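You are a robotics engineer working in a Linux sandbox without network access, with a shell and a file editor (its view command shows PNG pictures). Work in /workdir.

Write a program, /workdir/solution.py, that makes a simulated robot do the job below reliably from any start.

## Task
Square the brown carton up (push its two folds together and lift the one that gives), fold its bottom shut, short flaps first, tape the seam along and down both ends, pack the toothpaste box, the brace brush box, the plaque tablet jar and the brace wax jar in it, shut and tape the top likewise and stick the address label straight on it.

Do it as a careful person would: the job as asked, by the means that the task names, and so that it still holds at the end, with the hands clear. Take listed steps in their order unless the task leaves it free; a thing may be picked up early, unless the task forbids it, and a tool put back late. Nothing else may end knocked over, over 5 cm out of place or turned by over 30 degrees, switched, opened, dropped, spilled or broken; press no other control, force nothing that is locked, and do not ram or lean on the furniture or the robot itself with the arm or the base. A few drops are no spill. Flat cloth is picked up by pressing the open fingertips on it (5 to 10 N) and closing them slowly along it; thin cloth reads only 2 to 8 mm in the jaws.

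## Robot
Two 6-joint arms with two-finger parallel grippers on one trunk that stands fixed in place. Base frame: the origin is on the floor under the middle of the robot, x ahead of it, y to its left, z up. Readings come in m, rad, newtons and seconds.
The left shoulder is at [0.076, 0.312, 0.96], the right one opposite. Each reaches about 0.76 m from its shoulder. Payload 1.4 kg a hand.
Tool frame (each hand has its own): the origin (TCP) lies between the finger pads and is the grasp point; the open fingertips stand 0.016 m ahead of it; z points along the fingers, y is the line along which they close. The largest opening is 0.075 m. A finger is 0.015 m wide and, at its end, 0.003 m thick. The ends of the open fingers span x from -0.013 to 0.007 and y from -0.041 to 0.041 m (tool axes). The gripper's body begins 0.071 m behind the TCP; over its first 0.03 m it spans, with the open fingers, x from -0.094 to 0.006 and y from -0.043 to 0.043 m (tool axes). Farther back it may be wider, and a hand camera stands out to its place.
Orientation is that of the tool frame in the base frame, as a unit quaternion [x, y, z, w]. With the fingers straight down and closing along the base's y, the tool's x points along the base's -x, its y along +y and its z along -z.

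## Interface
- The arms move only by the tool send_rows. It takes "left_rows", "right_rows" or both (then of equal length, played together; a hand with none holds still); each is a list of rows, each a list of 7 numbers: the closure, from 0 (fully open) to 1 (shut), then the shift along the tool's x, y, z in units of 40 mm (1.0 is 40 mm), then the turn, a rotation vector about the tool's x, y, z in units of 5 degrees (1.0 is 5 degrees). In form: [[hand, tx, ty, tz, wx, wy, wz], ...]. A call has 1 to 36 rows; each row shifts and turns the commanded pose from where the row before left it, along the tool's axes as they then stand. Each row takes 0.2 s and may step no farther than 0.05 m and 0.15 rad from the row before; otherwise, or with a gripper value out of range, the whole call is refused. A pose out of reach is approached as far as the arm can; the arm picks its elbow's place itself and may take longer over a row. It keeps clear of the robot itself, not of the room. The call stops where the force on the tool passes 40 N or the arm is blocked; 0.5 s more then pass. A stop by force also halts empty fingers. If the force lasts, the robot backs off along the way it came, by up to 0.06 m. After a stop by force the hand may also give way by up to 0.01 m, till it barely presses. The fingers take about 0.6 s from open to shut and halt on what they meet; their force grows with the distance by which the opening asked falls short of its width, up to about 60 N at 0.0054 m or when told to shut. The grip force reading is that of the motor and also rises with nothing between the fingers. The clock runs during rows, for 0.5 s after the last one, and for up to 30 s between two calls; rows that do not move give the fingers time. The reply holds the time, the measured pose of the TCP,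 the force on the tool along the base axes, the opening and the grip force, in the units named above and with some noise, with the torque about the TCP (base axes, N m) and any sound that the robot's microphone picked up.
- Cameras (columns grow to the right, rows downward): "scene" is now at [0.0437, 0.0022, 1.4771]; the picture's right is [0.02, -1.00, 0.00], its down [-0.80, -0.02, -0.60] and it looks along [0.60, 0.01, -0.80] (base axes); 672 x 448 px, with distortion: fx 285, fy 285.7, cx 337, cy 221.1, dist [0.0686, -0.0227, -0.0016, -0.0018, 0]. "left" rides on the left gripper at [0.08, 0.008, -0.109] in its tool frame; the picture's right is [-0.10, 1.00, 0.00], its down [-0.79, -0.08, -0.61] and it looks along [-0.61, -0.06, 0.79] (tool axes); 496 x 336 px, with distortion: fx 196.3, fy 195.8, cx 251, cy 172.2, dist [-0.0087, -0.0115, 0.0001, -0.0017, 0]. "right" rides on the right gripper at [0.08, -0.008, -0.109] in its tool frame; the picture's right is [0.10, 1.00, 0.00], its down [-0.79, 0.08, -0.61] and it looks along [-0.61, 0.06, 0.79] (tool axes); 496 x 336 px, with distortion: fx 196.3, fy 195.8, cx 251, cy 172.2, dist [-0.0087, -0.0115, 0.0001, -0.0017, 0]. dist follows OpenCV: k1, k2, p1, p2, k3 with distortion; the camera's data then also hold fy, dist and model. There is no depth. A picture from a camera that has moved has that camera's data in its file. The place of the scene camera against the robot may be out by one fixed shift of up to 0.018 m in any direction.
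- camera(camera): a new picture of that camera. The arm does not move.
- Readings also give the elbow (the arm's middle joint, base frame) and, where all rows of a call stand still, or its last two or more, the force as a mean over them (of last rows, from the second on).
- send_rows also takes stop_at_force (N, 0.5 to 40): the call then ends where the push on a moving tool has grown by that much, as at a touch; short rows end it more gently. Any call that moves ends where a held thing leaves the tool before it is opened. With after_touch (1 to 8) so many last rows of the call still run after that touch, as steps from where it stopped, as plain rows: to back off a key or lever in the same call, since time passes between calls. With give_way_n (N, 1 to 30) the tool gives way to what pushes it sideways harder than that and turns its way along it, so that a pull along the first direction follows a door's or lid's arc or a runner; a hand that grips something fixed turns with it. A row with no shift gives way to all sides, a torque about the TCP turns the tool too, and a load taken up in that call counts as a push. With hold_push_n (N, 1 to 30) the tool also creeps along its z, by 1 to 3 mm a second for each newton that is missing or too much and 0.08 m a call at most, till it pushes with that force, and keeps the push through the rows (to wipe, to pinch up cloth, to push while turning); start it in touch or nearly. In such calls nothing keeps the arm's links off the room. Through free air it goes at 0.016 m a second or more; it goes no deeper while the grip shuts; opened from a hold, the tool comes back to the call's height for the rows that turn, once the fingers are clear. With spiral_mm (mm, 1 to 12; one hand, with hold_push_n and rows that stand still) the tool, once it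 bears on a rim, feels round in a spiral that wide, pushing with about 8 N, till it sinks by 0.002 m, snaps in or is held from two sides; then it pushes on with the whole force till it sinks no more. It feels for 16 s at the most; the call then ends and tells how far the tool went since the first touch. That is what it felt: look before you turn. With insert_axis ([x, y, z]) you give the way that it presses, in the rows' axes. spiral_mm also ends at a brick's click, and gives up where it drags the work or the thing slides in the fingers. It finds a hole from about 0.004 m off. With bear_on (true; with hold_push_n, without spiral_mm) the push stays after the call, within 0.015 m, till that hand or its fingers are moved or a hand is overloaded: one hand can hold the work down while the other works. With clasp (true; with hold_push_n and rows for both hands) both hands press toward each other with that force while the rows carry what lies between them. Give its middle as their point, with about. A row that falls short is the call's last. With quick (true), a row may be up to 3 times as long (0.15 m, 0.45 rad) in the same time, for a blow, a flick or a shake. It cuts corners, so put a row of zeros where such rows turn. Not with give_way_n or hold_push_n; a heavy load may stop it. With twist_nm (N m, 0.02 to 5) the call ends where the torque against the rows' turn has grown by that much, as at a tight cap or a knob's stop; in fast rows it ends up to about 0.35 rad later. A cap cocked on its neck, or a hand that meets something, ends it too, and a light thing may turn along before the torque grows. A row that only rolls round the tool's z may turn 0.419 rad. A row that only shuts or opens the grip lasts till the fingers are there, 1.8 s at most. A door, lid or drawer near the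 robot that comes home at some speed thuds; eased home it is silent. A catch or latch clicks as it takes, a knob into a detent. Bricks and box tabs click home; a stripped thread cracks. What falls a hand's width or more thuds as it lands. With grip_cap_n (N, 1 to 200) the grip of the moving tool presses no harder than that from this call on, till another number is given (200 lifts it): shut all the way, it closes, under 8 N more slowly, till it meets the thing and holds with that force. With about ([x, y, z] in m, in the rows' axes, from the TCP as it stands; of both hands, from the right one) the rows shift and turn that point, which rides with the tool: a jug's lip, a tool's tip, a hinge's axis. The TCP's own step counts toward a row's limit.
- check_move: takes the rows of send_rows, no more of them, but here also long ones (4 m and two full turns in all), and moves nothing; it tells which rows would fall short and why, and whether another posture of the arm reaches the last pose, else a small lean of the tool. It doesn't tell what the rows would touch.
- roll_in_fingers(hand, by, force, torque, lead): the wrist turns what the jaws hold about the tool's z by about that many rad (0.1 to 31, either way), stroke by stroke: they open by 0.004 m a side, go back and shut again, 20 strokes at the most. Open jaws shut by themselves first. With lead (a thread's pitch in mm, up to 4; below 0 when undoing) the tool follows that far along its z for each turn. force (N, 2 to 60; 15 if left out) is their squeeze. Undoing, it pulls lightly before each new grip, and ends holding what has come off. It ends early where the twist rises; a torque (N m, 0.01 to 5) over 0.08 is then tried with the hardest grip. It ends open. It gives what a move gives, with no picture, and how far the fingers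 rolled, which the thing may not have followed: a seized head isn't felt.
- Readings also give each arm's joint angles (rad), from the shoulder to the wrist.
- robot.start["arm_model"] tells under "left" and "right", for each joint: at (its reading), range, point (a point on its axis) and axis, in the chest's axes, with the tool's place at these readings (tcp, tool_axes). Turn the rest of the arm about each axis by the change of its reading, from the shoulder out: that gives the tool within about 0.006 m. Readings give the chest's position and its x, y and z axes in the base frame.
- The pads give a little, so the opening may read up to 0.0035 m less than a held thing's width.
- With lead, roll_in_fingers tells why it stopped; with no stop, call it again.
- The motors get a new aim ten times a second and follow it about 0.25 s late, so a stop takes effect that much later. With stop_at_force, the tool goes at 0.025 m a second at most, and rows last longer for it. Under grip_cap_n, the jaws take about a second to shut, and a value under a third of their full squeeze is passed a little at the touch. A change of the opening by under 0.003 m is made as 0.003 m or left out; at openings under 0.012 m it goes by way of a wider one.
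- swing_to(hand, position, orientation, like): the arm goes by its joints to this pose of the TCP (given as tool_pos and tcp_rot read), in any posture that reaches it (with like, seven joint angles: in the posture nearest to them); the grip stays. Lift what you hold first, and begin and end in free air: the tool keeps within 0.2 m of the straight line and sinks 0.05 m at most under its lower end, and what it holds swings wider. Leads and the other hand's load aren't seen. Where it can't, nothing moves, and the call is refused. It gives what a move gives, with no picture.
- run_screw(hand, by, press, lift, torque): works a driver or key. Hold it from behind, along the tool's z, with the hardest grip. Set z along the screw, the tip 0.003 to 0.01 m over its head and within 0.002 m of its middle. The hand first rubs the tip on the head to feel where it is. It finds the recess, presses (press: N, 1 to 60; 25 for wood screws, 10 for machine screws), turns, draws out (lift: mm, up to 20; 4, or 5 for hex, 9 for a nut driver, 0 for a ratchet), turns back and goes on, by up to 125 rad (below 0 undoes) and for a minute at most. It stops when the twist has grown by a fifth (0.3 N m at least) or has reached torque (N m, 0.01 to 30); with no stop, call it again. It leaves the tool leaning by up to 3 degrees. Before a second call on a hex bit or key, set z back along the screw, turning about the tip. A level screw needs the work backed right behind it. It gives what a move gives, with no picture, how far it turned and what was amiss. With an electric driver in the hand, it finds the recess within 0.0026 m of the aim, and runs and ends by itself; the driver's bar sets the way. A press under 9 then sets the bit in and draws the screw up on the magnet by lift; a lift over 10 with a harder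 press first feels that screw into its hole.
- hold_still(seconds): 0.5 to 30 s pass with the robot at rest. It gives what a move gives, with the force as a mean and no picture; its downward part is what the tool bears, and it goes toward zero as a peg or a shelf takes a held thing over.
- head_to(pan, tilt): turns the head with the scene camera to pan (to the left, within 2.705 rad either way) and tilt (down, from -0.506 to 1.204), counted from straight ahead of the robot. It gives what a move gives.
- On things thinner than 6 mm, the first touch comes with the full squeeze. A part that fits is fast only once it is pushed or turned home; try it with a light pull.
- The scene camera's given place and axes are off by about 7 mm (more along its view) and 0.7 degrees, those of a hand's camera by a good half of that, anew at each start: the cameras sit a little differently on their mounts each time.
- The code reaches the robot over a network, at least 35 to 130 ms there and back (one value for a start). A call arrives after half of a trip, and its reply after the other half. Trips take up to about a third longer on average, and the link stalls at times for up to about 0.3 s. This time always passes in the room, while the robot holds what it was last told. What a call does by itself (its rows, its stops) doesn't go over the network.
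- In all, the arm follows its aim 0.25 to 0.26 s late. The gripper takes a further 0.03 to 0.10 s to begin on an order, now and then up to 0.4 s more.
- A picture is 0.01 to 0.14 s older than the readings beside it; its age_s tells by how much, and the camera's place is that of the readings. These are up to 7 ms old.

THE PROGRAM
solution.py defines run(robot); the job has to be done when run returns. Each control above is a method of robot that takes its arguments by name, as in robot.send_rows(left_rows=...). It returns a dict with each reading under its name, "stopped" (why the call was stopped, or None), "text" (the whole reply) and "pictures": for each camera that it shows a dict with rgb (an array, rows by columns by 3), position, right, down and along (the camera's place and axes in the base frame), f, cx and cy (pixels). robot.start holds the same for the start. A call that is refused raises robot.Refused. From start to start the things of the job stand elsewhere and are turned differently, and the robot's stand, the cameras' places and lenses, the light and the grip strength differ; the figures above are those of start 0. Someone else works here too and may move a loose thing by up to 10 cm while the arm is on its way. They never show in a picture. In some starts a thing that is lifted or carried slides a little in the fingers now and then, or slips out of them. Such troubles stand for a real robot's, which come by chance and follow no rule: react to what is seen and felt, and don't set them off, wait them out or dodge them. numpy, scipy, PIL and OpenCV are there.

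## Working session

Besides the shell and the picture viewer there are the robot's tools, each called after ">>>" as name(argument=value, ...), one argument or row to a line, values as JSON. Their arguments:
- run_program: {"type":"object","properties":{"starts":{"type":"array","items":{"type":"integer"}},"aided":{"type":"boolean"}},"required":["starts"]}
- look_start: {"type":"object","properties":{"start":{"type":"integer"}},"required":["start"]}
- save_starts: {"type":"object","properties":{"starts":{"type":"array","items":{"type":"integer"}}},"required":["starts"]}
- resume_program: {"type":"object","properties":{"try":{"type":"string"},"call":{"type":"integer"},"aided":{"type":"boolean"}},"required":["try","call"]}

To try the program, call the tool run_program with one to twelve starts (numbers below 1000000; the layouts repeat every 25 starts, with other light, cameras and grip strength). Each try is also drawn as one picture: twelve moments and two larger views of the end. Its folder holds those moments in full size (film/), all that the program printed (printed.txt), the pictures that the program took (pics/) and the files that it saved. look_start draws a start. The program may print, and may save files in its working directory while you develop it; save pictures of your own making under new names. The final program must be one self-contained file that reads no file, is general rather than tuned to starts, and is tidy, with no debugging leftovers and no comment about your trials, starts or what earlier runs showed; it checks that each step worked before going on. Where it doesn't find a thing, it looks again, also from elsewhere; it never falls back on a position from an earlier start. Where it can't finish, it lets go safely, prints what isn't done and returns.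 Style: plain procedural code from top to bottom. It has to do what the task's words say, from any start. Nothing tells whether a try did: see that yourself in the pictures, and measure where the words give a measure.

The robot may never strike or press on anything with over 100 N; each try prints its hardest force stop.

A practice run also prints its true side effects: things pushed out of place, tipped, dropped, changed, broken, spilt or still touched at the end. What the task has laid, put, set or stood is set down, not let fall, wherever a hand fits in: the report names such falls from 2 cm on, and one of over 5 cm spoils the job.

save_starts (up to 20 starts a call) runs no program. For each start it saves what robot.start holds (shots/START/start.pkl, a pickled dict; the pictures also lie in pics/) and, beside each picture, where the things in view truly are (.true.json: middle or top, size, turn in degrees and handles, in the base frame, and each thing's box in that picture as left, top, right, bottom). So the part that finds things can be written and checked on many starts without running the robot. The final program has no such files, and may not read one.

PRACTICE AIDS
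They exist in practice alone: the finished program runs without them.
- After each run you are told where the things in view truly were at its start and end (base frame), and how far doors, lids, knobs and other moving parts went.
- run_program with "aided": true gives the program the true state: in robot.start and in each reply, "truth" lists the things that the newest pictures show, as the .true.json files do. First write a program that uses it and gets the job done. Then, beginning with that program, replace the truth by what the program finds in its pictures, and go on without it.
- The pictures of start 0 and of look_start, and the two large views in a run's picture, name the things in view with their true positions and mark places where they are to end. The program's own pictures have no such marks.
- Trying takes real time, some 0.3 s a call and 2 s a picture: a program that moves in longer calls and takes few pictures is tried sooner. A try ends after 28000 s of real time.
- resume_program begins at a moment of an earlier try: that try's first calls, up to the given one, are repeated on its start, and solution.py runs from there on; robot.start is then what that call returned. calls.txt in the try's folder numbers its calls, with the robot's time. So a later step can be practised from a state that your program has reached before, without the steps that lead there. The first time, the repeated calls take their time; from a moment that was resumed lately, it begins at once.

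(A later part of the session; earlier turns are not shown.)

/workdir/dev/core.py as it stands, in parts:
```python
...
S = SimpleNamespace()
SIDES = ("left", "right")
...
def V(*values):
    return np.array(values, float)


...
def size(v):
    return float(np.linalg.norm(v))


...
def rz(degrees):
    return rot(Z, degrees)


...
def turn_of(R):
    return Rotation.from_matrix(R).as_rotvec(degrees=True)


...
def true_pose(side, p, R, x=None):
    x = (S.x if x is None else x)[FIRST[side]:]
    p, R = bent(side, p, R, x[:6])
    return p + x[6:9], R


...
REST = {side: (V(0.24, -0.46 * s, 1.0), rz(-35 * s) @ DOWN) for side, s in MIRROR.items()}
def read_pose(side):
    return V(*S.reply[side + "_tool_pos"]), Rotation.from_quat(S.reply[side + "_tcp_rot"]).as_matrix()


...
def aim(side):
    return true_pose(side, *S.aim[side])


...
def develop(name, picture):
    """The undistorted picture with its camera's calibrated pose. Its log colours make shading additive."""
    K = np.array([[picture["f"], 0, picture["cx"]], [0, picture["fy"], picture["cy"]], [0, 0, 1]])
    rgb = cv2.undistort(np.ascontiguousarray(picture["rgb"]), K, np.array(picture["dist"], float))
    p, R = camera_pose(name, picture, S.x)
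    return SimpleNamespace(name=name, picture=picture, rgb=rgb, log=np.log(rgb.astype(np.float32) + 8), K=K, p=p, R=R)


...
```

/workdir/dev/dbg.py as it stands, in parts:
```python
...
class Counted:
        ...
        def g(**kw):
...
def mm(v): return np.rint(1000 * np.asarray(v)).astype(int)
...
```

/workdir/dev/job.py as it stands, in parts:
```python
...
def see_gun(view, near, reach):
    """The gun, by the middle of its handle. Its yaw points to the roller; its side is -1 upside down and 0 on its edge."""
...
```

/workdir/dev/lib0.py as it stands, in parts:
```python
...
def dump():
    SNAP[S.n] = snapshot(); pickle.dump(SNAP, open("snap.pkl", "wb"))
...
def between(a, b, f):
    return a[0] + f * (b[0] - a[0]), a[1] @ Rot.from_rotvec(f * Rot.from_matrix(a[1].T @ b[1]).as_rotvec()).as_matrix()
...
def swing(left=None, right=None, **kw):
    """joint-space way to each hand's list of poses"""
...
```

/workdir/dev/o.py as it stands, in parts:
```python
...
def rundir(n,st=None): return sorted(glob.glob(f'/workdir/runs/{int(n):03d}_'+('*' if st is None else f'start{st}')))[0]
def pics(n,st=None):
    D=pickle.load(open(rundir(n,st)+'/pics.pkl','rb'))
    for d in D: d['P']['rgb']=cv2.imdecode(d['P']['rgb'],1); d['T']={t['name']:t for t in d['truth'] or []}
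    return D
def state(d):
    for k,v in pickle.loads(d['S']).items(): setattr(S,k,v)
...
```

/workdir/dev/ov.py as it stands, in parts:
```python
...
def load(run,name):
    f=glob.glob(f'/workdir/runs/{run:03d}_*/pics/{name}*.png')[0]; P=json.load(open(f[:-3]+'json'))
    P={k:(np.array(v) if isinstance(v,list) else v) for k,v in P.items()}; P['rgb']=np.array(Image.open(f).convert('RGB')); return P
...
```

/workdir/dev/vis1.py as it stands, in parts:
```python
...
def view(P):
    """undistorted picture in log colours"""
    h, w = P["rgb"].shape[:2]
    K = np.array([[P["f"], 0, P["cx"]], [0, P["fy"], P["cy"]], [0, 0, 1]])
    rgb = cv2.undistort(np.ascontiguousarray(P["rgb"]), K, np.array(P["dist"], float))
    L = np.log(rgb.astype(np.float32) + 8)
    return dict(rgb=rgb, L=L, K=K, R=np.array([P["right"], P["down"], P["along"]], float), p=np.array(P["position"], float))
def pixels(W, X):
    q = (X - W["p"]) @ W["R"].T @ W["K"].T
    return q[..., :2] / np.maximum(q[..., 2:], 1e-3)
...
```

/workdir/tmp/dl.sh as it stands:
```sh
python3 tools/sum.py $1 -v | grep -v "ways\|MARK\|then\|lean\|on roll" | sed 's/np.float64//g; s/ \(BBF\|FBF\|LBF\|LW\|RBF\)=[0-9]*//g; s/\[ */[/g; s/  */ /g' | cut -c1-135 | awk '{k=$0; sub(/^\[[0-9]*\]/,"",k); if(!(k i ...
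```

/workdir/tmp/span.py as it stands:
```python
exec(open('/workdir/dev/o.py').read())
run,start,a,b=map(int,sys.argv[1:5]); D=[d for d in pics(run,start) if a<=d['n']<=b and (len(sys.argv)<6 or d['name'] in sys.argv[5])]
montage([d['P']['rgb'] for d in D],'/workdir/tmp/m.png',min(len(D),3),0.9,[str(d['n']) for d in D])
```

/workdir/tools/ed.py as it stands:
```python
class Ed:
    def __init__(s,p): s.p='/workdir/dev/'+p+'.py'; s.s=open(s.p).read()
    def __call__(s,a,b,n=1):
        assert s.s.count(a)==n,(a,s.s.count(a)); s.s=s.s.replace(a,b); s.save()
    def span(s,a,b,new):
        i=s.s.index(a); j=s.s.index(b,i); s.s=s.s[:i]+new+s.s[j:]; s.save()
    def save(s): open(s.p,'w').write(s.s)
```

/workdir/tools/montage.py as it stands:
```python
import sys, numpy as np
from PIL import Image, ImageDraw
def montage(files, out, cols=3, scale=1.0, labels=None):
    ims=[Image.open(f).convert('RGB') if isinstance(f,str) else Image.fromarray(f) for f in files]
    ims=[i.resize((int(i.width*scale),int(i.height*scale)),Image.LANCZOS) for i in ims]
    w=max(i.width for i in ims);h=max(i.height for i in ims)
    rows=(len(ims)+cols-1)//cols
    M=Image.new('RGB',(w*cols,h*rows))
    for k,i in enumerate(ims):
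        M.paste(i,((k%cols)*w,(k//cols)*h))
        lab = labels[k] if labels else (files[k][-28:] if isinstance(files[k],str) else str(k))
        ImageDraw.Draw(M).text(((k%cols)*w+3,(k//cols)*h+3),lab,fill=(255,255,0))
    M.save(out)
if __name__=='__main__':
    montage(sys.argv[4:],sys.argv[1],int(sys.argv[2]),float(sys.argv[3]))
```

```bash
cd /workdir && grep -v "sight\|scene \[\|ways\|seat" runs/124_start21/log.txt | sed 's/np.float64//g; s/ \(BBF\|FBF\|LBF\|LW\|RBF\)=[0-9]*//g; s/\[ */[/g; s/  */ /g' | cut -c1-165 | awk '{k=$0; sub(/^\[[0-9]*\]/,"",k); if(!(k in s)) print; s[k]=1}' | head -110
```

```text
[205] gun scene (array([332, -414]), 48, 1, 0) [(2.25), (1.5), (1.64), (1.59)]
[227] MARK shoved [436 29] yaw 30.1 skew 92.1 [49 90 54 91] err [-9 -1 0] |[381 -4 861] -60 90
[229] MISHAP the carton has moved turn_carton:1373
[230] then [0 0 -1] [0 0 0] |[376 -27 861] -56 90
[239] MARK again [429 11] yaw 34.4 skew 91.9 [49 90 54 91] err [-8 -1 0] |[376 -27 861] -56 90
[255] MARK back [455 -6] yaw 56.4 skew 92.0 [48 90 53 91] err [-8 0 0] |[421 -64 861] -33 90
[271] straddle [0 69 -5] [0 1 15] [0 0 -4] |[421 -64 861] -33 90
[272] !! heard: thud
[279] DROPPED 0.7 [632 -115 1004] 147.0 90 [0.843, 1.165] [629 -114 1099] |[340 61 861] -90 90
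[281] gun scene (array([690, -362]), 156, 0, -21) [(1.12), (1.94), (1.94), (1.77)]
[281] topple [578 -312 795] [0.41 0.91 -0. ] -0.173 -0.208
[281] lean [0.5 0.29 -0.82] 7.2
[285] toppled [586 -276 865] 0.0 41 [703 -391 767] 157.0 176 [0.727, 0.808] [782 -444 761] [0 0 -1] [-4 0 0] |[340 61 861] -90 90
[288] MISHAP the carton is not to be seen park_gun:1080 find_carton:627
[289] then [1 0 0] [1 -1 1] |[340 61 861] -90 90
[296] MARK again [404 58] yaw -0.3 skew 92.7 [53 91 50 91] err [-8 0 0] |[340 61 861] -90 90
[301] toppled [585 -275 866] 0.0 41 [703 -391 767] 157.0 176 [0.727, 0.808] [782 -444 761] [0 -1 0] [-2 -1 0] |[340 61 861] -90 90
[309] toppled [584 -275 866] 0.0 41 [703 -391 767] 157.0 176 [0.727, 0.808] [782 -444 761] [-1 -1 0] [-1 -1 0] |[340 61 861] -90 90
[313] gun scene (array([690, -362]), 156, 0, -21) [(1.12), (1.94), (1.94), (1.72)]
[317] toppled [584 -274 868] 0.0 40 [703 -391 767] 157.0 176 [0.727, 0.808] [782 -444 761] [0 1 0] [-2 1 0] |[340 61 861] -90 90
[325] toppled [583 -274 867] 0.0 41 [703 -391 767] 157.0 176 [0.727, 0.808] [782 -444 761] [0 1 0] [-2 0 0] |[340 61 861] -90 90
[329] gun scene (array([690, -362]), 156, 0, -21) [(1.12), (1.94), (1.94), (1.82)]
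[333] toppled [582 -274 869] 0.0 41 [703 -391 767] 157.0 176 [0.727, 0.808] [782 -444 761] [0 0 0] [-2 0 0] |[340 61 861] -90 90
[341] toppled [582 -274 870] 0.0 41 [703 -391 767] 157.0 176 [0.727, 0.808] [782 -444 761] [0 0 0] [-1 1 0] |[340 61 861] -90 90
[349] toppled [580 -273 871] 0.0 41 [703 -391 767] 157.0 176 [0.727, 0.808] [782 -444 761] [0 0 0] [-1 0 0] |[340 61 861] -90 90
[357] toppled [581 -274 872] 0.0 41 [703 -391 767] 157.0 176 [0.727, 0.808] [782 -444 761] [-1 0 0] [-1 0 0] |[340 61 861] -90 90
[365] toppled [581 -273 873] 0.0 41 [703 -391 767] 157.0 176 [0.727, 0.808] [782 -444 761] [-1 -1 0] [0 0 0] |[340 61 861] -90 90
[373] toppled [579 -273 873] 0.0 41 [703 -391 767] 157.0 176 [0.727, 0.808] [782 -444 761] [0 -1 1] [-4 0 0] |[340 61 861] -90 90
[381] toppled [579 -272 874] 0.0 40 [703 -391 767] 157.0 176 [0.727, 0.808] [782 -444 761] [0 2 0] [0 0 -2] |[340 61 861] -90 90
[389] toppled [578 -272 875] 0.0 41 [703 -391 767] 157.0 176 [0.727, 0.808] [782 -444 761] [0 0 0] [-1 0 1] |[340 61 861] -90 90
[392] MISHAP the tape gun cannot be fetched park_gun:1081
[393] then [0 0 -1] [1 0 0] |[340 61 861] -90 90
[400] MARK again [404 59] yaw -0.3 skew 92.6 [53 91 51 92] err [-8 1 0] |[340 61 861] -90 90
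[405] toppled [577 -273 877] 0.0 41 [703 -391 767] 157.0 176 [0.727, 0.808] [782 -444 761] [0 0 0] [-2 -1 0] |[340 61 861] -90 90
[413] toppled [577 -273 877] 0.0 41 [703 -391 767] 157.0 176 [0.727, 0.808] [782 -444 761] [0 0 0] [-2 0 0] |[340 61 861] -90 90
[421] toppled [575 -271 878] 0.0 40 [703 -391 767] 157.0 176 [0.727, 0.808] [782 -444 761] [0 0 0] [-2 1 0] |[340 61 861] -90 90
[429] toppled [575 -271 879] 0.0 41 [703 -391 767] 157.0 176 [0.727, 0.808] [782 -444 761] [0 0 1] [-1 -1 0] |[340 61 861] -90 90
[437] toppled [574 -271 880] 0.0 40 [703 -391 767] 157.0 176 [0.727, 0.808] [782 -444 761] [1 0 0] [-1 0 0] |[340 61 861] -90 90
[445] toppled [574 -270 880] 0.0 41 [703 -391 767] 157.0 176 [0.727, 0.808] [782 -444 761] [-1 -1 0] [-5 0 0] |[340 61 861] -90 90
[453] toppled [573 -270 881] 0.0 41 [703 -391 767] 157.0 176 [0.727, 0.808] [782 -444 761] [0 0 0] [-3 0 0] |[340 61 861] -90 90
[461] toppled [573 -270 882] 0.0 41 [703 -391 767] 157.0 176 [0.727, 0.808] [782 -444 761] [1 0 0] [-3 0 -1] |[340 61 861] -90 90
[469] toppled [571 -271 882] 0.0 41 [703 -391 767] 157.0 176 [0.727, 0.808] [782 -444 761] [0 0 1] [-1 1 0] |[340 61 861] -90 90
[477] toppled [571 -269 883] 0.0 41 [703 -391 767] 157.0 176 [0.727, 0.808] [782 -444 761] [1 0 0] [-1 0 0] |[340 61 861] -90 90
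[485] toppled [569 -269 884] 0.0 41 [703 -391 767] 157.0 176 [0.727, 0.808] [782 -444 761] [0 0 0] [-1 -1 0] |[340 61 861] -90 90
[489] gun scene (array([757, -430]), 159, -1, 0) [(1.12), (1.94), (1.89), (1.82)]
[489] lean [0.43 -0.25 -0.87] 6.9
[489] draw [658 -374 797] [0 93 0] 21
[494] on roll [-56 11 -34] [1 0 0] [-4 0 1] |[340 61 861] -90 90
[496] drawn [-55 122 -32] [0 0 0] [-2 -1 1] |[340 61 861] -90 90
[500] then [0 -1 -1] [1 -1 1] |[340 61 861] -90 90
[507] MARK again [405 59] yaw -0.3 skew 92.6 [53 91 50 91] err [-7 1 0] |[340 61 861] -90 90
[508] gun scene (array([636, -479]), 96, -1, 0) [(1.25), (2.06), (1.47), (1.34)]
[508] lean [0.35 -0.35 -0.87] 6.9
[508] draw [645 -378 797] [0 96 0] 35
[513] on roll [-52 14 -30] [0 0 0] [-2 -1 1] |[340 61 861] -90 90
[515] drawn [-60 127 -34] [0 0 0] [0 0 1] |[340 61 861] -90 90
[519] gun scene (array([595, -450]), 87, -1, 0) [(1.06), (1.88), (1.61), (1.36)]
[519] lean [0.09 -0.15 -0.98] 7.0
[519] draw [579 -336 797] [-132 48 0] 35
[524] on roll [-37 7 -20] [0 0 0] [-5 0 0] |[340 61 861] -90 90
[526] drawn [-200 61 -4] [0 0 0] [1 0 0] |[340 61 861] -90 90
[530] gun scene (array([590, -420]), 120, 0, -21) [(1.0), (1.19), (1.65), (1.16)]
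[530] topple [529 -314 795] [0.87 0.5 -0. ] -0.013 -0.13
[530] lean [0.57 0. -0.82] 7.2
[534] toppled [540 -287 884] 0.0 41 [617 -379 767] 83.0 175 [0.726, 0.809] [589 -470 761] [1 0 0] [-2 -1 0] |[340 61 861] -90 90
[538] gun scene (array([582, -420]), 117, 0, -21) [(0.88), (1.12), (1.54), (1.23)]
[540] gun right (array([670, -332]), 69, -1, 0) [(0.75), (0.88), (0.86), 0]
[540] MISHAP the tape gun is not to be seen park_gun:1057 find_gun:846
[541] then [0 0 -1] [-1 0 -1] |[340 61 861] -90 90
[541] NATURAL the tape gun is not to be seen edges:2145 edge_test:2136 park_gun:1057 find_gun:846
[544] gun scene (array([577, -425]), 117, 0, -21) [(1.0), (1.12), (1.48), (1.21)]
[546] gun right (array([661, -364]), 99, 1, 0) [(0.88), (0.88), (0.86), 0]
[547] then [0 0 0] [2 0 2] |[340 61 861] -90 90
[556] MARK again [405 59] yaw -0.3 skew 92.7 [53 91 50 91] err [-6 1 0] |[340 61 861] -90 90
[557] gun scene (array([572, -420]), 117, 0, -21) [(0.88), (1.06), (1.3), (1.23)]
[559] gun right (array([652, -364]), 99, 0, -21) [(0.75), (0.81), (0.86), 0]
[560] then [0 -1 1] [0 0 0] |[340 61 861] -90 90
[569] MARK again [405 59] yaw -0.3 skew 92.8 [53 90 50 93] err [-6 1 0] |[340 61 861] -90 90
[570] gun scene (array([570, -427]), 117, 0, -21) [(0.88), (1.12), (1.29), (1.11)]
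[572] gun right (array([647, -328]), 72, -1, 0) [(0.62), (0.81), (0.74), 0]
[573] then [1 -1 0] [-3 0 -2] |[340 61 861] -90 90
[582] MARK again [406 59] yaw -0.3 skew 92.7 [53 91 50 92] err [-6 1 0] |[340 61 861] -90 90
[583] gun scene (array([523, -290]), -18, 0, 48) [(0.75), (1.19), (0.99), (1.37)]
[585] gun right (array([643, -346]), 108, 1, 0) [(0.75), (0.75), (0.74), 0]
[586] then [0 -1 0] [-1 0 0] |[340 61 861] -90 90
[586] FAILED Trouble('the tape gun is not to be seen') ['main:2149', 'edges:2146', 'attempt:1958', 'park_gun:1057', 'find_gun:846', 'require:30']
```

```bash
cd /workdir; cat > tmp/drift.py <<'EOF'
exec(open('/workdir/dev/o.py').read())
run,st=int(sys.argv[1]),int(sys.argv[2]); step=int(sys.argv[3])
SN=pickle.load(open(rundir(run,st)+'/snap.pkl','rb')); last=-99
for n in sorted(SN):
    d=pickle.loads(SN[n]); S.reply=d['reply']; S.x=d['x']
    if n-last>=step and all(size(true_pose(s,*d['aim'][s])[0]-REST[s][0])<0.02 for s in SIDES):
        last=n; print(n,*[f"{s[0]} {mm(read_pose(s)[0]-d['aim'][s][0])} {np.round(turn_of(read_pose(s)[1]@d['aim'][s][1].T),1)}" for s in SIDES],mm(d['x'][:3]),np.round(d['x'][21:27],1))
EOF
python3 tmp/drift.py 124 21 22; echo; python3 tmp/drift.py 123 1916 50; python3 tmp/span.py 124 21 279 280 scene; cat tools/mk2.py
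```

```text
204 l [ 1 -3 -1] [-0.1 -0.1 -0.6] r [0 1 0] [0.3 0.5 0.4] [  1   7 -12] [-0.   0.1  0.1  1.5 -0.2 -0. ]
227 l [ 3 -1  0] [-0.1 -0.3 -0.5] r [-1  0  2] [-0.  -0.1  0.2] [  1   6 -12] [-0.   0.1  0.1  1.4 -0.2 -0. ]
249 l [3 1 1] [ 0.2 -0.3 -0.3] r [0 0 0] [-0.2 -0.2  0.1] [  2   6 -13] [-0.   0.1  0.1  1.4 -0.2 -0. ]
278 l [ 3  0 -1] [ 0.2  0.1 -0.3] r [0 0 2] [0.  0.1 0.2] [  2   6 -13] [-0.   0.1  0.1  1.4 -0.2 -0. ]
303 l [ 3 -1  1] [-0.  -0.3 -0.5] r [-2  0  2] [0.1 0.3 0.5] [  2   6 -12] [-0.1  0.1  0.1  1.4 -0.2 -0.1]
327 l [ 3 -1  1] [-0.  -0.3 -0.5] r [-3  2  5] [ 0.1  0.1 -0.1] [  2   6 -12] [-0.1  0.1  0.1  1.4 -0.2 -0.1]
351 l [ 3 -1  1] [-0.2 -0.2 -0.4] r [-8  5 10] [ 0.2  0.3 -0.1] [  3   6 -12] [-0.1  0.1  0.1  1.4 -0.2 -0.1]
375 l [ 3 -1  1] [-0.2 -0.2 -0.4] r [-8  7 10] [ 0.1  0.2 -0.1] [  3   6 -12] [-0.1  0.1  0.1  1.4 -0.2 -0.1]
400 l [4 0 2] [ 0.2 -0.6 -0.5] r [-9  6 13] [-0.   0.3 -0.5] [  3   6 -12] [-0.1  0.1  0.1  1.4 -0.2 -0.1]
423 l [3 0 1] [-0.  -0.4 -0.5] r [-11   8  17] [ 0.1  0.2 -0.3] [  3   6 -12] [-0.1  0.1  0.1  1.4 -0.2 -0.1]
447 l [3 0 1] [-0.  -0.4 -0.5] r [-13  11  18] [ 0.3  0.3 -0.5] [  3   6 -12] [-0.1  0.1  0.1  1.4 -0.2 -0.1]
471 l [3 0 1] [-0.  -0.4 -0.5] r [-14  12  23] [ 0.1  0.5 -0.5] [  4   6 -12] [-0.1  0.1  0.1  1.4 -0.2 -0.1]
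498 l [3 0 1] [-0.  -0.4 -0.5] r [-18  10  21] [-0.1  0.4 -0.6] [  4   6 -12] [-0.1  0.1  0.1  1.4 -0.2 -0.1]
528 l [ 2 -1  2] [ 0.1 -0.3 -0.6] r [-19  10  21] [-0.2  1.  -0.7] [  4   6 -12] [-0.1  0.1  0.1  1.4 -0.2 -0.1]
550 l [ 2 -1  2] [ 0.1 -0.3 -0.4] r [-19  10  22] [ 0.3  0.5 -0.6] [  4   6 -12] [-0.1  0.1  0.1  1.4 -0.2 -0.1]
575 l [ 5 -1  2] [ 0.4 -0.4 -0.3] r [-18  12  20] [ 0.1  0.2 -0.8] [  4   6 -12] [-0.1  0.1  0.1  1.4 -0.3 -0.1]

1 l [ 1  0 -1] [-0.   0.1  0.2] r [ 1  0 -1] [-0.1  0.1 -0.3] [0 0 0] [0. 0. 0. 0. 0. 0.]
59 l [ 2  1 -2] [-0.1 -0.3 -0.2] r [ 2  0 -1] [-0.1 -0.2 -0.1] [ 1 -1 -1] [-0.  -0.   0.  -1.6 -1.3  0.9]
112 l [1 0 1] [ 0.1  0.2 -0. ] r [0 3 0] [ 0.3 -0.2  0. ] [ 4 -1 -2] [-0.  -0.  -0.  -1.5 -1.3  0.5]
162 l [0 0 2] [0.1 0.2 0. ] r [-1  1  2] [ 0.1 -0.5  0.2] [ 2  1 -3] [-0.  -0.  -0.1 -1.4 -1.3  0.3]
231 l [-1  2  2] [ 0.2 -0.  -0.4] r [2 0 4] [ 0.1 -0.1 -0.2] [ 2  2 -4] [-0.  -0.  -0.  -1.5 -1.4  0.3]
282 l [1 2 2] [-0.2 -0.1 -0.5] r [0 2 5] [-0.   0.1  0.1] [ 2  3 -3] [ 0.  -0.  -0.  -1.5 -1.2  0.4]
336 l [-2  4  3] [ 0.1  0.2 -0.3] r [0 1 5] [-0.4 -0.2  0.1] [ 3  4 -3] [ 0.  -0.  -0.  -1.5 -1.2  0.5]
388 l [-1  2  5] [-0.1  0.1 -0.3] r [2 2 5] [-0.2 -0.4  0.1] [ 4  4 -2] [ 0.  -0.  -0.  -1.5 -1.2  0.5]
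439 l [0 0 7] [ 0.3 -0.  -0. ] r [1 2 7] [-0.4  0.1  0.3] [ 4  5 -2] [ 0.  -0.  -0.1 -1.5 -1.2  0.4]
495 l [3 2 5] [-0.1  0.2 -0.7] r [2 3 7] [-0.5 -0.2  0.1] [ 4  5 -3] [ 0.  -0.  -0.1 -1.5 -1.2  0.4]
546 l [2 4 5] [ 0.1  0.2 -0.3] r [3 0 8] [-0.4 -0.1  0.1] [ 4  5 -3] [ 0.1 -0.  -0.1 -1.5 -1.1  0.5]
import sys,glob,base64,zlib,os,pickle,re
# mk2.py exp.py [run call [start]]
os.chdir('/workdir')
src=open('dev/core.py').read()+(open('dev/job.py').read() if os.path.exists('dev/job.py') else '')
src=src.replace('\ndef run(robot):','\ndef final_run(robot):')
blob=None
if len(sys.argv)>2:
    d=sorted(glob.glob(f'runs/{int(sys.argv[2]):03d}_'+(f'start{sys.argv[4]}' if len(sys.argv)>4 else '*')))[0]
    blob=base64.b64encode(zlib.compress(pickle.load(open(d+'/snap.pkl','rb'))[int(sys.argv[3])])); print('resume',d,sys.argv[3])
src+='BLOB = %r\n'%blob+open('dev/dbg.py').read()+open(sys.argv[1]).read()
compile(src,'s','exec'); open('solution.py','w').write(src)
```

View /workdir/tmp/m.png

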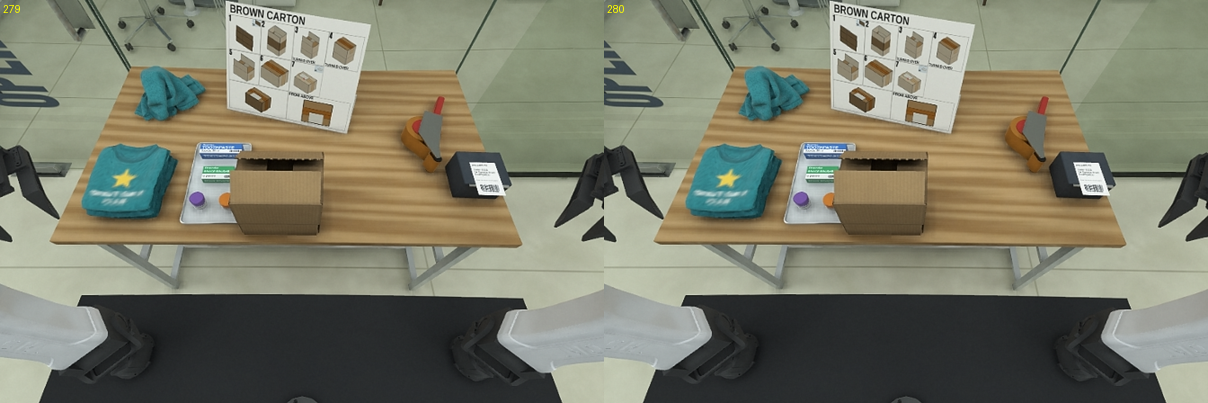

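```bash
cd /workdir && cat > tmp/drift2.py <<'EOF'
exec(open('/workdir/dev/o.py').read())
for f in sorted(glob.glob('/workdir/runs/12[23]_*/snap.pkl')+glob.glob('/workdir/runs/10[48]_*/snap.pkl')):
    SN=pickle.load(open(f,'rb')); E={s:[] for s in SIDES}
    for n in sorted(SN):
        d=pickle.loads(SN[n]); S.reply=d['reply']; S.x=d['x']
        for s in SIDES:
            if size(true_pose(s,*d['aim'][s])[0]-REST[s][0])<0.02: E[s].append(np.r_[n,1000*(read_pose(s)[0]-d['aim'][s][0])])
    out=[]
    for s in SIDES:
        A=np.array(E[s])
        for a,b in ((0,60),(170,250),(270,340),(490,600)):
            k=(A[:,0]>=a)&(A[:,0]<b); out.append(' '.join(f'{v:3.0f}' for v in A[k,1:].mean(0)) if k.any() else ' '*11)
    print(f.split('/')[-2].ljust(14),' |'.join(out[:4]),' ||',' |'.join(out[4:]))
EOF
python3 tmp/drift2.py; python3 - <<'EOF'
import pickle
SN=pickle.load(open('/workdir/runs/123_start1916/snap.pkl','rb'))
print(pickle.loads(SN[300])['reply']['text'][:1500])
EOF
```

```text
104_start1       1   1  -0 |  1   2   1 |  0   1  -0 | -1   1   1  ||   0   0  -1 |  5   0  -1 |  3   2  -3 |  2  -0  -2
104_start13      1   0  -1 | -0   1   2 | -2   3   1 | -7   2  -1  ||   0  -1   0 |  2  -1   0 |  1  -0  -0 |  4   0   1
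104_start15      1   0   0 |  1  -0  -1 |  1   1  -1 |  3   1  -0  ||   1  -0  -1 | -0  -1   1 |  1   1   1 |  3   1   4
104_start16      0  -1  -2 |  2  -1  -1 |            |             ||   0  -0  -0 | -0  -0  -1 |            |           
104_start18      1   0  -0 |  6   0   2 |  5  -0   3 |  2   3   1  ||   2  -0  -0 |  4  -0  -2 |  4  -3  -2 |  2  -6   4
104_start19      1   0  -0 |  0  -0   1 | -0  -1   2 | -4  -3   1  ||  -0   0  -1 |  1  -1  -4 |  1   2  -4 | -3  -0  -4
108_start0       1  -1  -1 |  2   2  -3 |  4   4   1 |  3   2  -1  ||  -0  -0  -0 |  1  -1   1 | -1  -1   4 | -2  -2   4
108_start16      1  -0  -1 |  3   1  -2 |  2   1  -3 |  4   4  -0  ||   0  -0  -0 |  0  -0  -1 |  0  -0  -2 | -2   1  -2
108_start3       0  -0  -1 | -1   2  -1 |  0  -0   1 | -2  -0  -2  ||  -0  -2  -1 | -1   2   2 |  1   1   4 | -3   4   3
108_start4       1   0  -1 |  2   2  -2 |  2   2   0 |  4   2   1  ||   1  -0  -0 |  6   2  -2 |  6   1  -2 |  2   2   1
108_start5       1   1  -0 |  2   2  -1 |  3  -1   0 |  1  -0  -2  ||   1   0  -1 |  0  -0  -2 | -1  -0  -6 | -1  -1  -6
108_start6       0   1  -1 |  1  -0  -3 |  1   1  -2 |  3   4  -4  ||   1  -0  -0 |  5   0  -1 |  5   2  -0 |  8   1   1
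122_start1127    0   1  -0 | -2  -3  -1 | -0  -0   0 |  0   1  -0  ||   0  -1  -0 |  1   2  -2 |  1   2  -3 |  1   4  -6
122_start1231    0  -0  -1 |  2   4  -1 |  1   1   0 |  1   1  -2  ||   0   0   0 |  3   1   0 |  2   3  -1 |  3   4  -2
122_start1339    0   1  -0 |  3   1  -1 | -1  -0  -2 | -3   4  -5  ||   1   1   0 |  3   0   0 |  3  -1   1 |  3   3   0
122_start1444    1   0  -0 | -1  -0  -2 | -2   1  -1 | -3   2  -1  ||  -1  -1  -0 | -0   1  -1 |  1   0  -1 |  0   4   2
122_start1548    1   0  -1 | -1   1   0 |  0   3   1 |  1   4  -1  ||   0  -0  -1 | -2   0  -1 |  2   0   1 |  2  -0   1
122_start1660    0  -1  -1 | -0   3  -3 |  2   2  -2 | -2   1  -2  ||   0  -1   0 |  5  -2  -1 |  6  -0  -4 |  7   2  -4
123_start1548    0   0  -2 | -3   3   8 |            |             ||   0  -0  -1 |  0  -0  -1 |            |           
123_start1712    1  -0  -0 |  4  -0  -5 |  3   0  -1 |  1   3  -4  ||   0  -1   0 |  0   2   1 |  0   2   0 |  1   2   1
123_start1809    0  -0  -0 |  0  -1   3 | -0   0   3 | -6  -4   6  ||   1   1   0 |  1   3  -3 |  2   2  -4 |  2   2  -3
123_start1916    1   1  -1 | -1   1   1 | -0   2   3 |  2   3   4  ||   0   0  -1 |  1   1   3 | -0   1   5 |  2   1   8
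123_start2020   -1  -0  -0 |  3   1   0 |  4   1  -1 |  6   1  -1  ||   1  -1   1 |  0   1  -0 |  0   0   0 | -3   3   1
123_start2117    1   1  -1 | -0   0  -1 | -0   0  -0 |  2   1   1  ||   2   0  -2 |  1  -2  -0 | -0  -1  -1 |  4   0  -1
123_start2204    0  -1   0 |  5   3  -2 |  4   1  -0 | 11   2  -1  ||  -0   0  -0 |  0   2  -2 | -1   5  -1 | -4   7  -2
123_start2324   -1  -1  -0 | -0   1  -1 | -0  -1   0 | -1   2   4  ||   1  -2  -0 |  2   0   0 | -1  -1  -0 | -1  -0   3
t: 699.8
left_tool_pos: [0.3793, -0.0235, 0.8032]
left_tcp_rot: [-0.061, 0.998, -0.009, 0.001]
left_contact_force: [0.5, -0.1, 1.1]
left_mean force: [0.19, -0.17, 0.53]
left_wrist_torque: [0.04, 0.0, 0.0]
left_gripper_width: 0.047
left_grip_force: 0.0
left_joint angles: [0.716, 0.96, 0.0, 1.126, 1.042, 1.56, 0.84]
left_elbow: [0.238, 0.1449, 1.112]
right_tool_pos: [0.2357, -0.4536, 1.0059]
right_tcp_rot: [0.297, 0.955, -0.006, -0.014]
right_contact_force: [0.5, 0.1, -0.4]
right_mean force: [0.34, 0.01, 0.23]
right_wrist_torque: [0.01, -0.02, 0.0]
right_gripper_width: 0.0749
right_grip_force: 0.0
right_joint angles: [-0.688, 0.042, 0.0, 1.684, 1.436, 1.592, -0.084]
right_elbow: [0.0839, -0.32, 1.224]
left joints allow a turn about the tool's z of: [2.967, -1.222]
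chest position: [-0.0001, 0.0001, 0.96]
chest axes: [[1.0, 0.0, 0.0], [0.0, 1.0, 0.0], [0.0, 0.0, 1.0]]
head pan, tilt: [0.0, 1.051]
```

```bash
cd /workdir && python3 - <<'EOF'
import sys; sys.path.insert(0,'tools')
from ed import Ed
e=Ed('core')
e('''    """Straight up out of the work, then out of the scene camera's view."""''','''    """Straight up out of the work, then out of the scene camera's view. There the readings keep the summed rows from drifting."""''')
e('''    if ways:
        swing(**ways)
''','''    if ways:
        swing(**ways)
    for side in ways:
        S.aim[side] = between(S.aim[side], read_pose(side), 0.3, np.zeros(3))
''')
EOF
cat > tmp/guns.py <<'EOF'
exec(open('/workdir/dev/o.py').read())
out=[]; seen=[]
for f in sorted(glob.glob('/workdir/runs/*/pics.pkl')):
    run,st=map(int,re.findall(r'(\d+)_start(\d+)',f)[0])
    if run<99 or run in (122,123): continue
    try: D=pics(run,st)
    except Exception as e: continue
    k=0
    for d in D:
        t=d['T'].get('red tape gun')
        if d['name']!='scene' or not t or t['foot_top_z'][0]>0.76: continue
        state(d)
        if size(aim('right')[0]-REST['right'][0])>0.03: continue
        key=np.r_[V(*t['centre'])*100,t['yaw']/10,t['tilt']/10]
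        if any(size(key-s)<1.5 for s in seen): continue
        seen.append(key); d['run']=(run,st); out.append(d); k+=1
    print(run,st,k,end=' | ')
for st in (1548,):
    for d in pics(123,st):
        if d['n'] in (224,231,238): d['run']=(123,st); out.append(d)
pickle.dump(out,open('/workdir/tmp/guns.pkl','wb')); print(len(out))
EOF
python3 tmp/guns.py
```

```text
99 5 2 | 100 5 0 | 101 5 0 | 102 5 0 | 103 5 3 | 104 1 0 | 104 13 0 | 104 15 0 | 104 16 0 | 104 18 0 | 104 19 0 | 105 16 0 | 107 16 3 | 108 0 0 | 108 16 0 | 108 3 0 | 108 4 0 | 108 5 0 | 108 6 0 | 112 21 0 | 113 21 0 | 114 21 1 | 115 21 0 | 116 21 6 | 117 21 9 | 118 21 5 | 119 21 2 | 120 21 0 | 124 21 0 | 34
```

```bash
cd /workdir && ls -la runs/124_start21 runs/121_start21 | grep -v "^total"; cat >> tmp/guns.py <<'EOF'
for d in pics(124,21):
    if d['n'] in (281,508): d['run']=(124,21); out.append(d)
for run,st in ((108,5),(122,1127),(122,1231),(122,1339),(122,1444),(122,1660),(123,1809),(123,1916),(123,2020),(123,2204),(123,2324)):
    log=open(rundir(run,st)+'/log.txt').read(); ns=[int(a) for a in re.findall(r'\[(\d+)\]\s+gun scene .*?, (?:0|-1)(?:, -?\d+)?\) \[',log) if run>108 or 1]
    ns=[int(a) for a,b in re.findall(r'\[(\d+)\]\s+gun scene \(array\(.*?\), -?\d+, (-?\d)',log) if b!='1']+[int(re.findall(r'\[(\d+)\]\s+gun scene',log)[-2])]
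    for d in pics(run,st):
        if d['n'] in ns and d['name']=='scene': d['run']=(run,st); out.append(d)
pickle.dump(out,open('/workdir/tmp/guns.pkl','wb')); print(len(out))
EOF
python3 tmp/guns.py | tail -1; cat > tmp/gv.py <<'EOF'
exec(open('/workdir/dev/o.py').read()); say=lambda *a:None
ims,labels=[],[]
for i,d in enumerate(pickle.load(open('/workdir/tmp/guns.pkl','rb'))):
    state(d); v=develop('scene',d['P']); t0=time.time(); g=see_gun(v,V(0.55,-0.2),0.45); t=d['T'].get('red tape gun')
    c=V(*t['centre']) if t else g.c+rz(g.yaw)@V(.08,0,.04)
    u,w=np.rint(pixels(v,c)).astype(int); ims.append(cv2.resize(cv2.getRectSubPix(v.rgb,(130,130),(float(u),float(w))),None,fx=1.4,fy=1.4,interpolation=cv2.INTER_CUBIC))
    labels.append(f"{i} {g and (g.side,getattr(g,'pitch',''),round(g.yaw))} {t and (round(t['yaw']),t['tilt'])}".replace(' ',' ').replace(', ',','))
print(time.time()-t0); montage(ims,'/workdir/tmp/m.png',9,1,labels)
EOF
python3 tmp/gv.py
```

```text
runs/121_start21:
drwxr-xr-x   2 agent agent     4096 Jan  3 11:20 .
drwxr-xr-x 190 agent agent     4096 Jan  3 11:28 ..
-rw-r--r--   1 agent agent    28939 Jan  1  1970 calls.txt
-rw-r--r--   1 agent agent  1307869 Jan  1  1970 film.png
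-rw-r--r--   1 agent agent    59552 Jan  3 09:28 log.txt
-rw-r--r--   1 agent agent      117 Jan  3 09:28 printed.txt
-rw-r--r--   1 agent agent 22999609 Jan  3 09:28 snap.pkl
-rw-r--r--   1 agent agent   122217 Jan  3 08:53 solution.py

runs/124_start21:
drwxr-xr-x   4 agent agent     4096 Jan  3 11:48 .
drwxr-xr-x 190 agent agent     4096 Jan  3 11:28 ..
-rw-r--r--   1 agent agent    12115 Jan  1  1970 calls.txt
drwxr-xr-x   2 agent agent     4096 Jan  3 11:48 film
-rw-r--r--   1 agent agent  1375362 Jan  1  1970 film.png
-rw-r--r--   1 agent agent    19932 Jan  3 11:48 log.txt
drwxr-xr-x   2 agent agent    12288 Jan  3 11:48 pics
-rw-r--r--   1 agent agent 58983141 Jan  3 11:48 pics.pkl
-rw-r--r--   1 agent agent      146 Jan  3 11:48 printed.txt
-rw-r--r--   1 agent agent  7765576 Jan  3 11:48 snap.pkl
-rw-r--r--   1 agent agent   125976 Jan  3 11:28 solution.py
47
1.202347993850708
```

View /workdir/tmp/m.png

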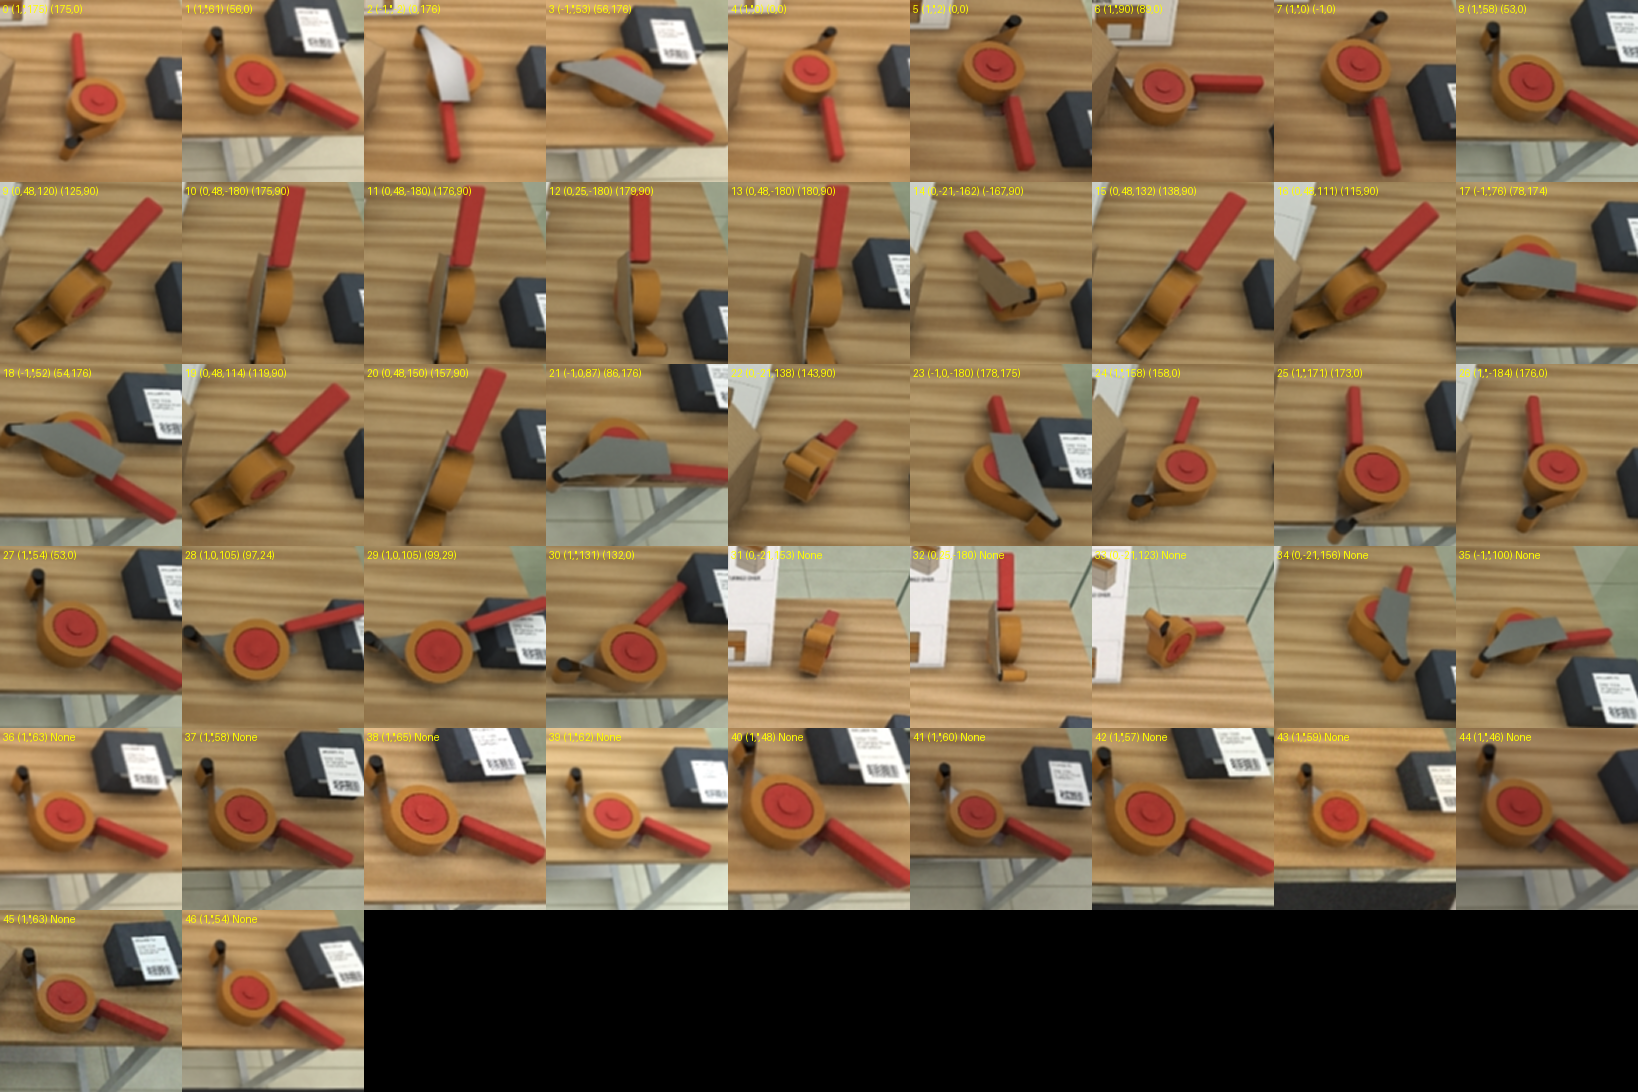

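```bash
cd /workdir && cat > tmp/gm.py <<'EOF'
exec(open('/workdir/dev/o.py').read())
def say(*a):
    global FOUND; FOUND=sys._getframe(1).f_locals['found']
out=[]
for i,d in enumerate(pickle.load(open('/workdir/tmp/guns.pkl','rb'))):
    if i>37 or i in (1,4,5,7,8,27): continue
    state(d); v=develop('scene',d['P']); g=see_gun(v,V(0.55,-0.2),0.45); t=d['T'].get('red tape gun')
    true=(1 if t['tilt']<45 else 0 if t['tilt']<135 else -1) if t else 0 if i<34 else -1 if i<36 else 1
    b={s:max(f.score for f in FOUND[1:] if f.side==s) for s in (1,0,-1)}
    out.append((true,f"{i}:{b[true]:.2f}{b[true]-max(v for s,v in b.items() if s!=true):+.2f}"))
for s in (1,0,-1): print(s,*[o for t,o in out if t==s])
EOF
python3 tmp/gm.py; python3 - <<'EOF'
import sys; sys.path.insert(0,'tools')
from ed import Ed
e=Ed('job')
e('''np.linspace(-0.06, 0.04, 8)]''','''np.linspace(-0.06, 0.015 if side < 0 else 0.04, 8)]''')
e('''(tread, "red", -1), (roller''','''(tread, "red", -1), (tread, "grey", -1), (roller''')
EOF
python3 tmp/gm.py
```

```text
1 0:2.25+0.75 6:1.97+0.47 24:2.12+0.51 25:2.25+0.59 26:2.25+0.48 28:2.25+0.61 29:2.12+0.48 30:2.25+0.75 36:2.25+0.56 37:2.25+0.61
0 9:2.10+0.41 10:2.10+0.48 11:2.10+0.48 12:2.10+0.48 13:2.10+0.41 14:2.05+0.55 15:2.10+0.54 16:2.10+0.35 19:2.10+0.41 20:2.10+0.48 22:2.10+0.60 31:2.10+0.73 32:2.10+0.60 33:2.10+0.48
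-1 2:2.19+0.69 3:2.19+0.53 17:2.25+0.65 18:2.06+0.39 21:2.06+0.81 23:2.12+0.59 34:1.94-0.00 35:2.06+0.35
1 0:2.25+0.50 6:1.97+0.22 24:2.12+0.51 25:2.25+0.59 26:2.25+0.48 28:2.25+0.61 29:2.12+0.38 30:2.25+0.62 36:2.25+0.50 37:2.25+0.61
0 9:2.10+0.41 10:2.10+0.48 11:2.10+0.48 12:2.10+0.48 13:2.10+0.29 14:2.05+0.42 15:2.10+0.54 16:2.10+0.35 19:2.10+0.41 20:2.10+0.35 22:2.10+0.60 31:2.10+0.60 32:2.10+0.60 33:2.10+0.35
-1 2:2.19+0.69 3:2.19+0.53 17:2.25+0.65 18:2.19+0.52 21:2.19+1.01 23:2.25+0.71 34:2.12+0.19 35:2.19+0.47
```

```bash
cd /workdir && python3 tmp/span.py 124 21 271 279 scene; sed -n '/^\[22[0-9]\]/p' runs/124_start21/log.txt | cut -c1-150;  sed -n '/^\[28[6-9]\]/p' runs/124_start21/log.txt | cut -c1-150
```

```text
[222]   scene ['52/75', '53/75', '52/75', '51/73', '49/71'] 0.62
[227]   sight left 45/0.61/93 [ 0 -1 -1] [ 0.1 -0.2 -0.2] [0 1]
[227]   sight right 40/0.57/86 [ 1  1 -2] [-0.1  0.   0.1] [0 0]
[227] MARK shoved [436  29] yaw 30.1 skew 92.1 [49 90 54 91] err [-9 -1  0] LBF=91 LW=87 |[381  -4 861] -60 90
[229]   sight left 11/0.14/17 [0 0 1] [-0.   0.  -0.1] [0 0]
[229] MISHAP the carton has moved turn_carton:1373
[288]   scene ['-13/19', '-20/16', '-16/16', '-9/20', '-22/13'] 0.13
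[288] MISHAP the carton is not to be seen park_gun:1080 find_carton:627
[289] then [1 0 0] [ 1 -1  1] FBF=53 LBF=91 LW=87 |[340  61 861] -90 90
```

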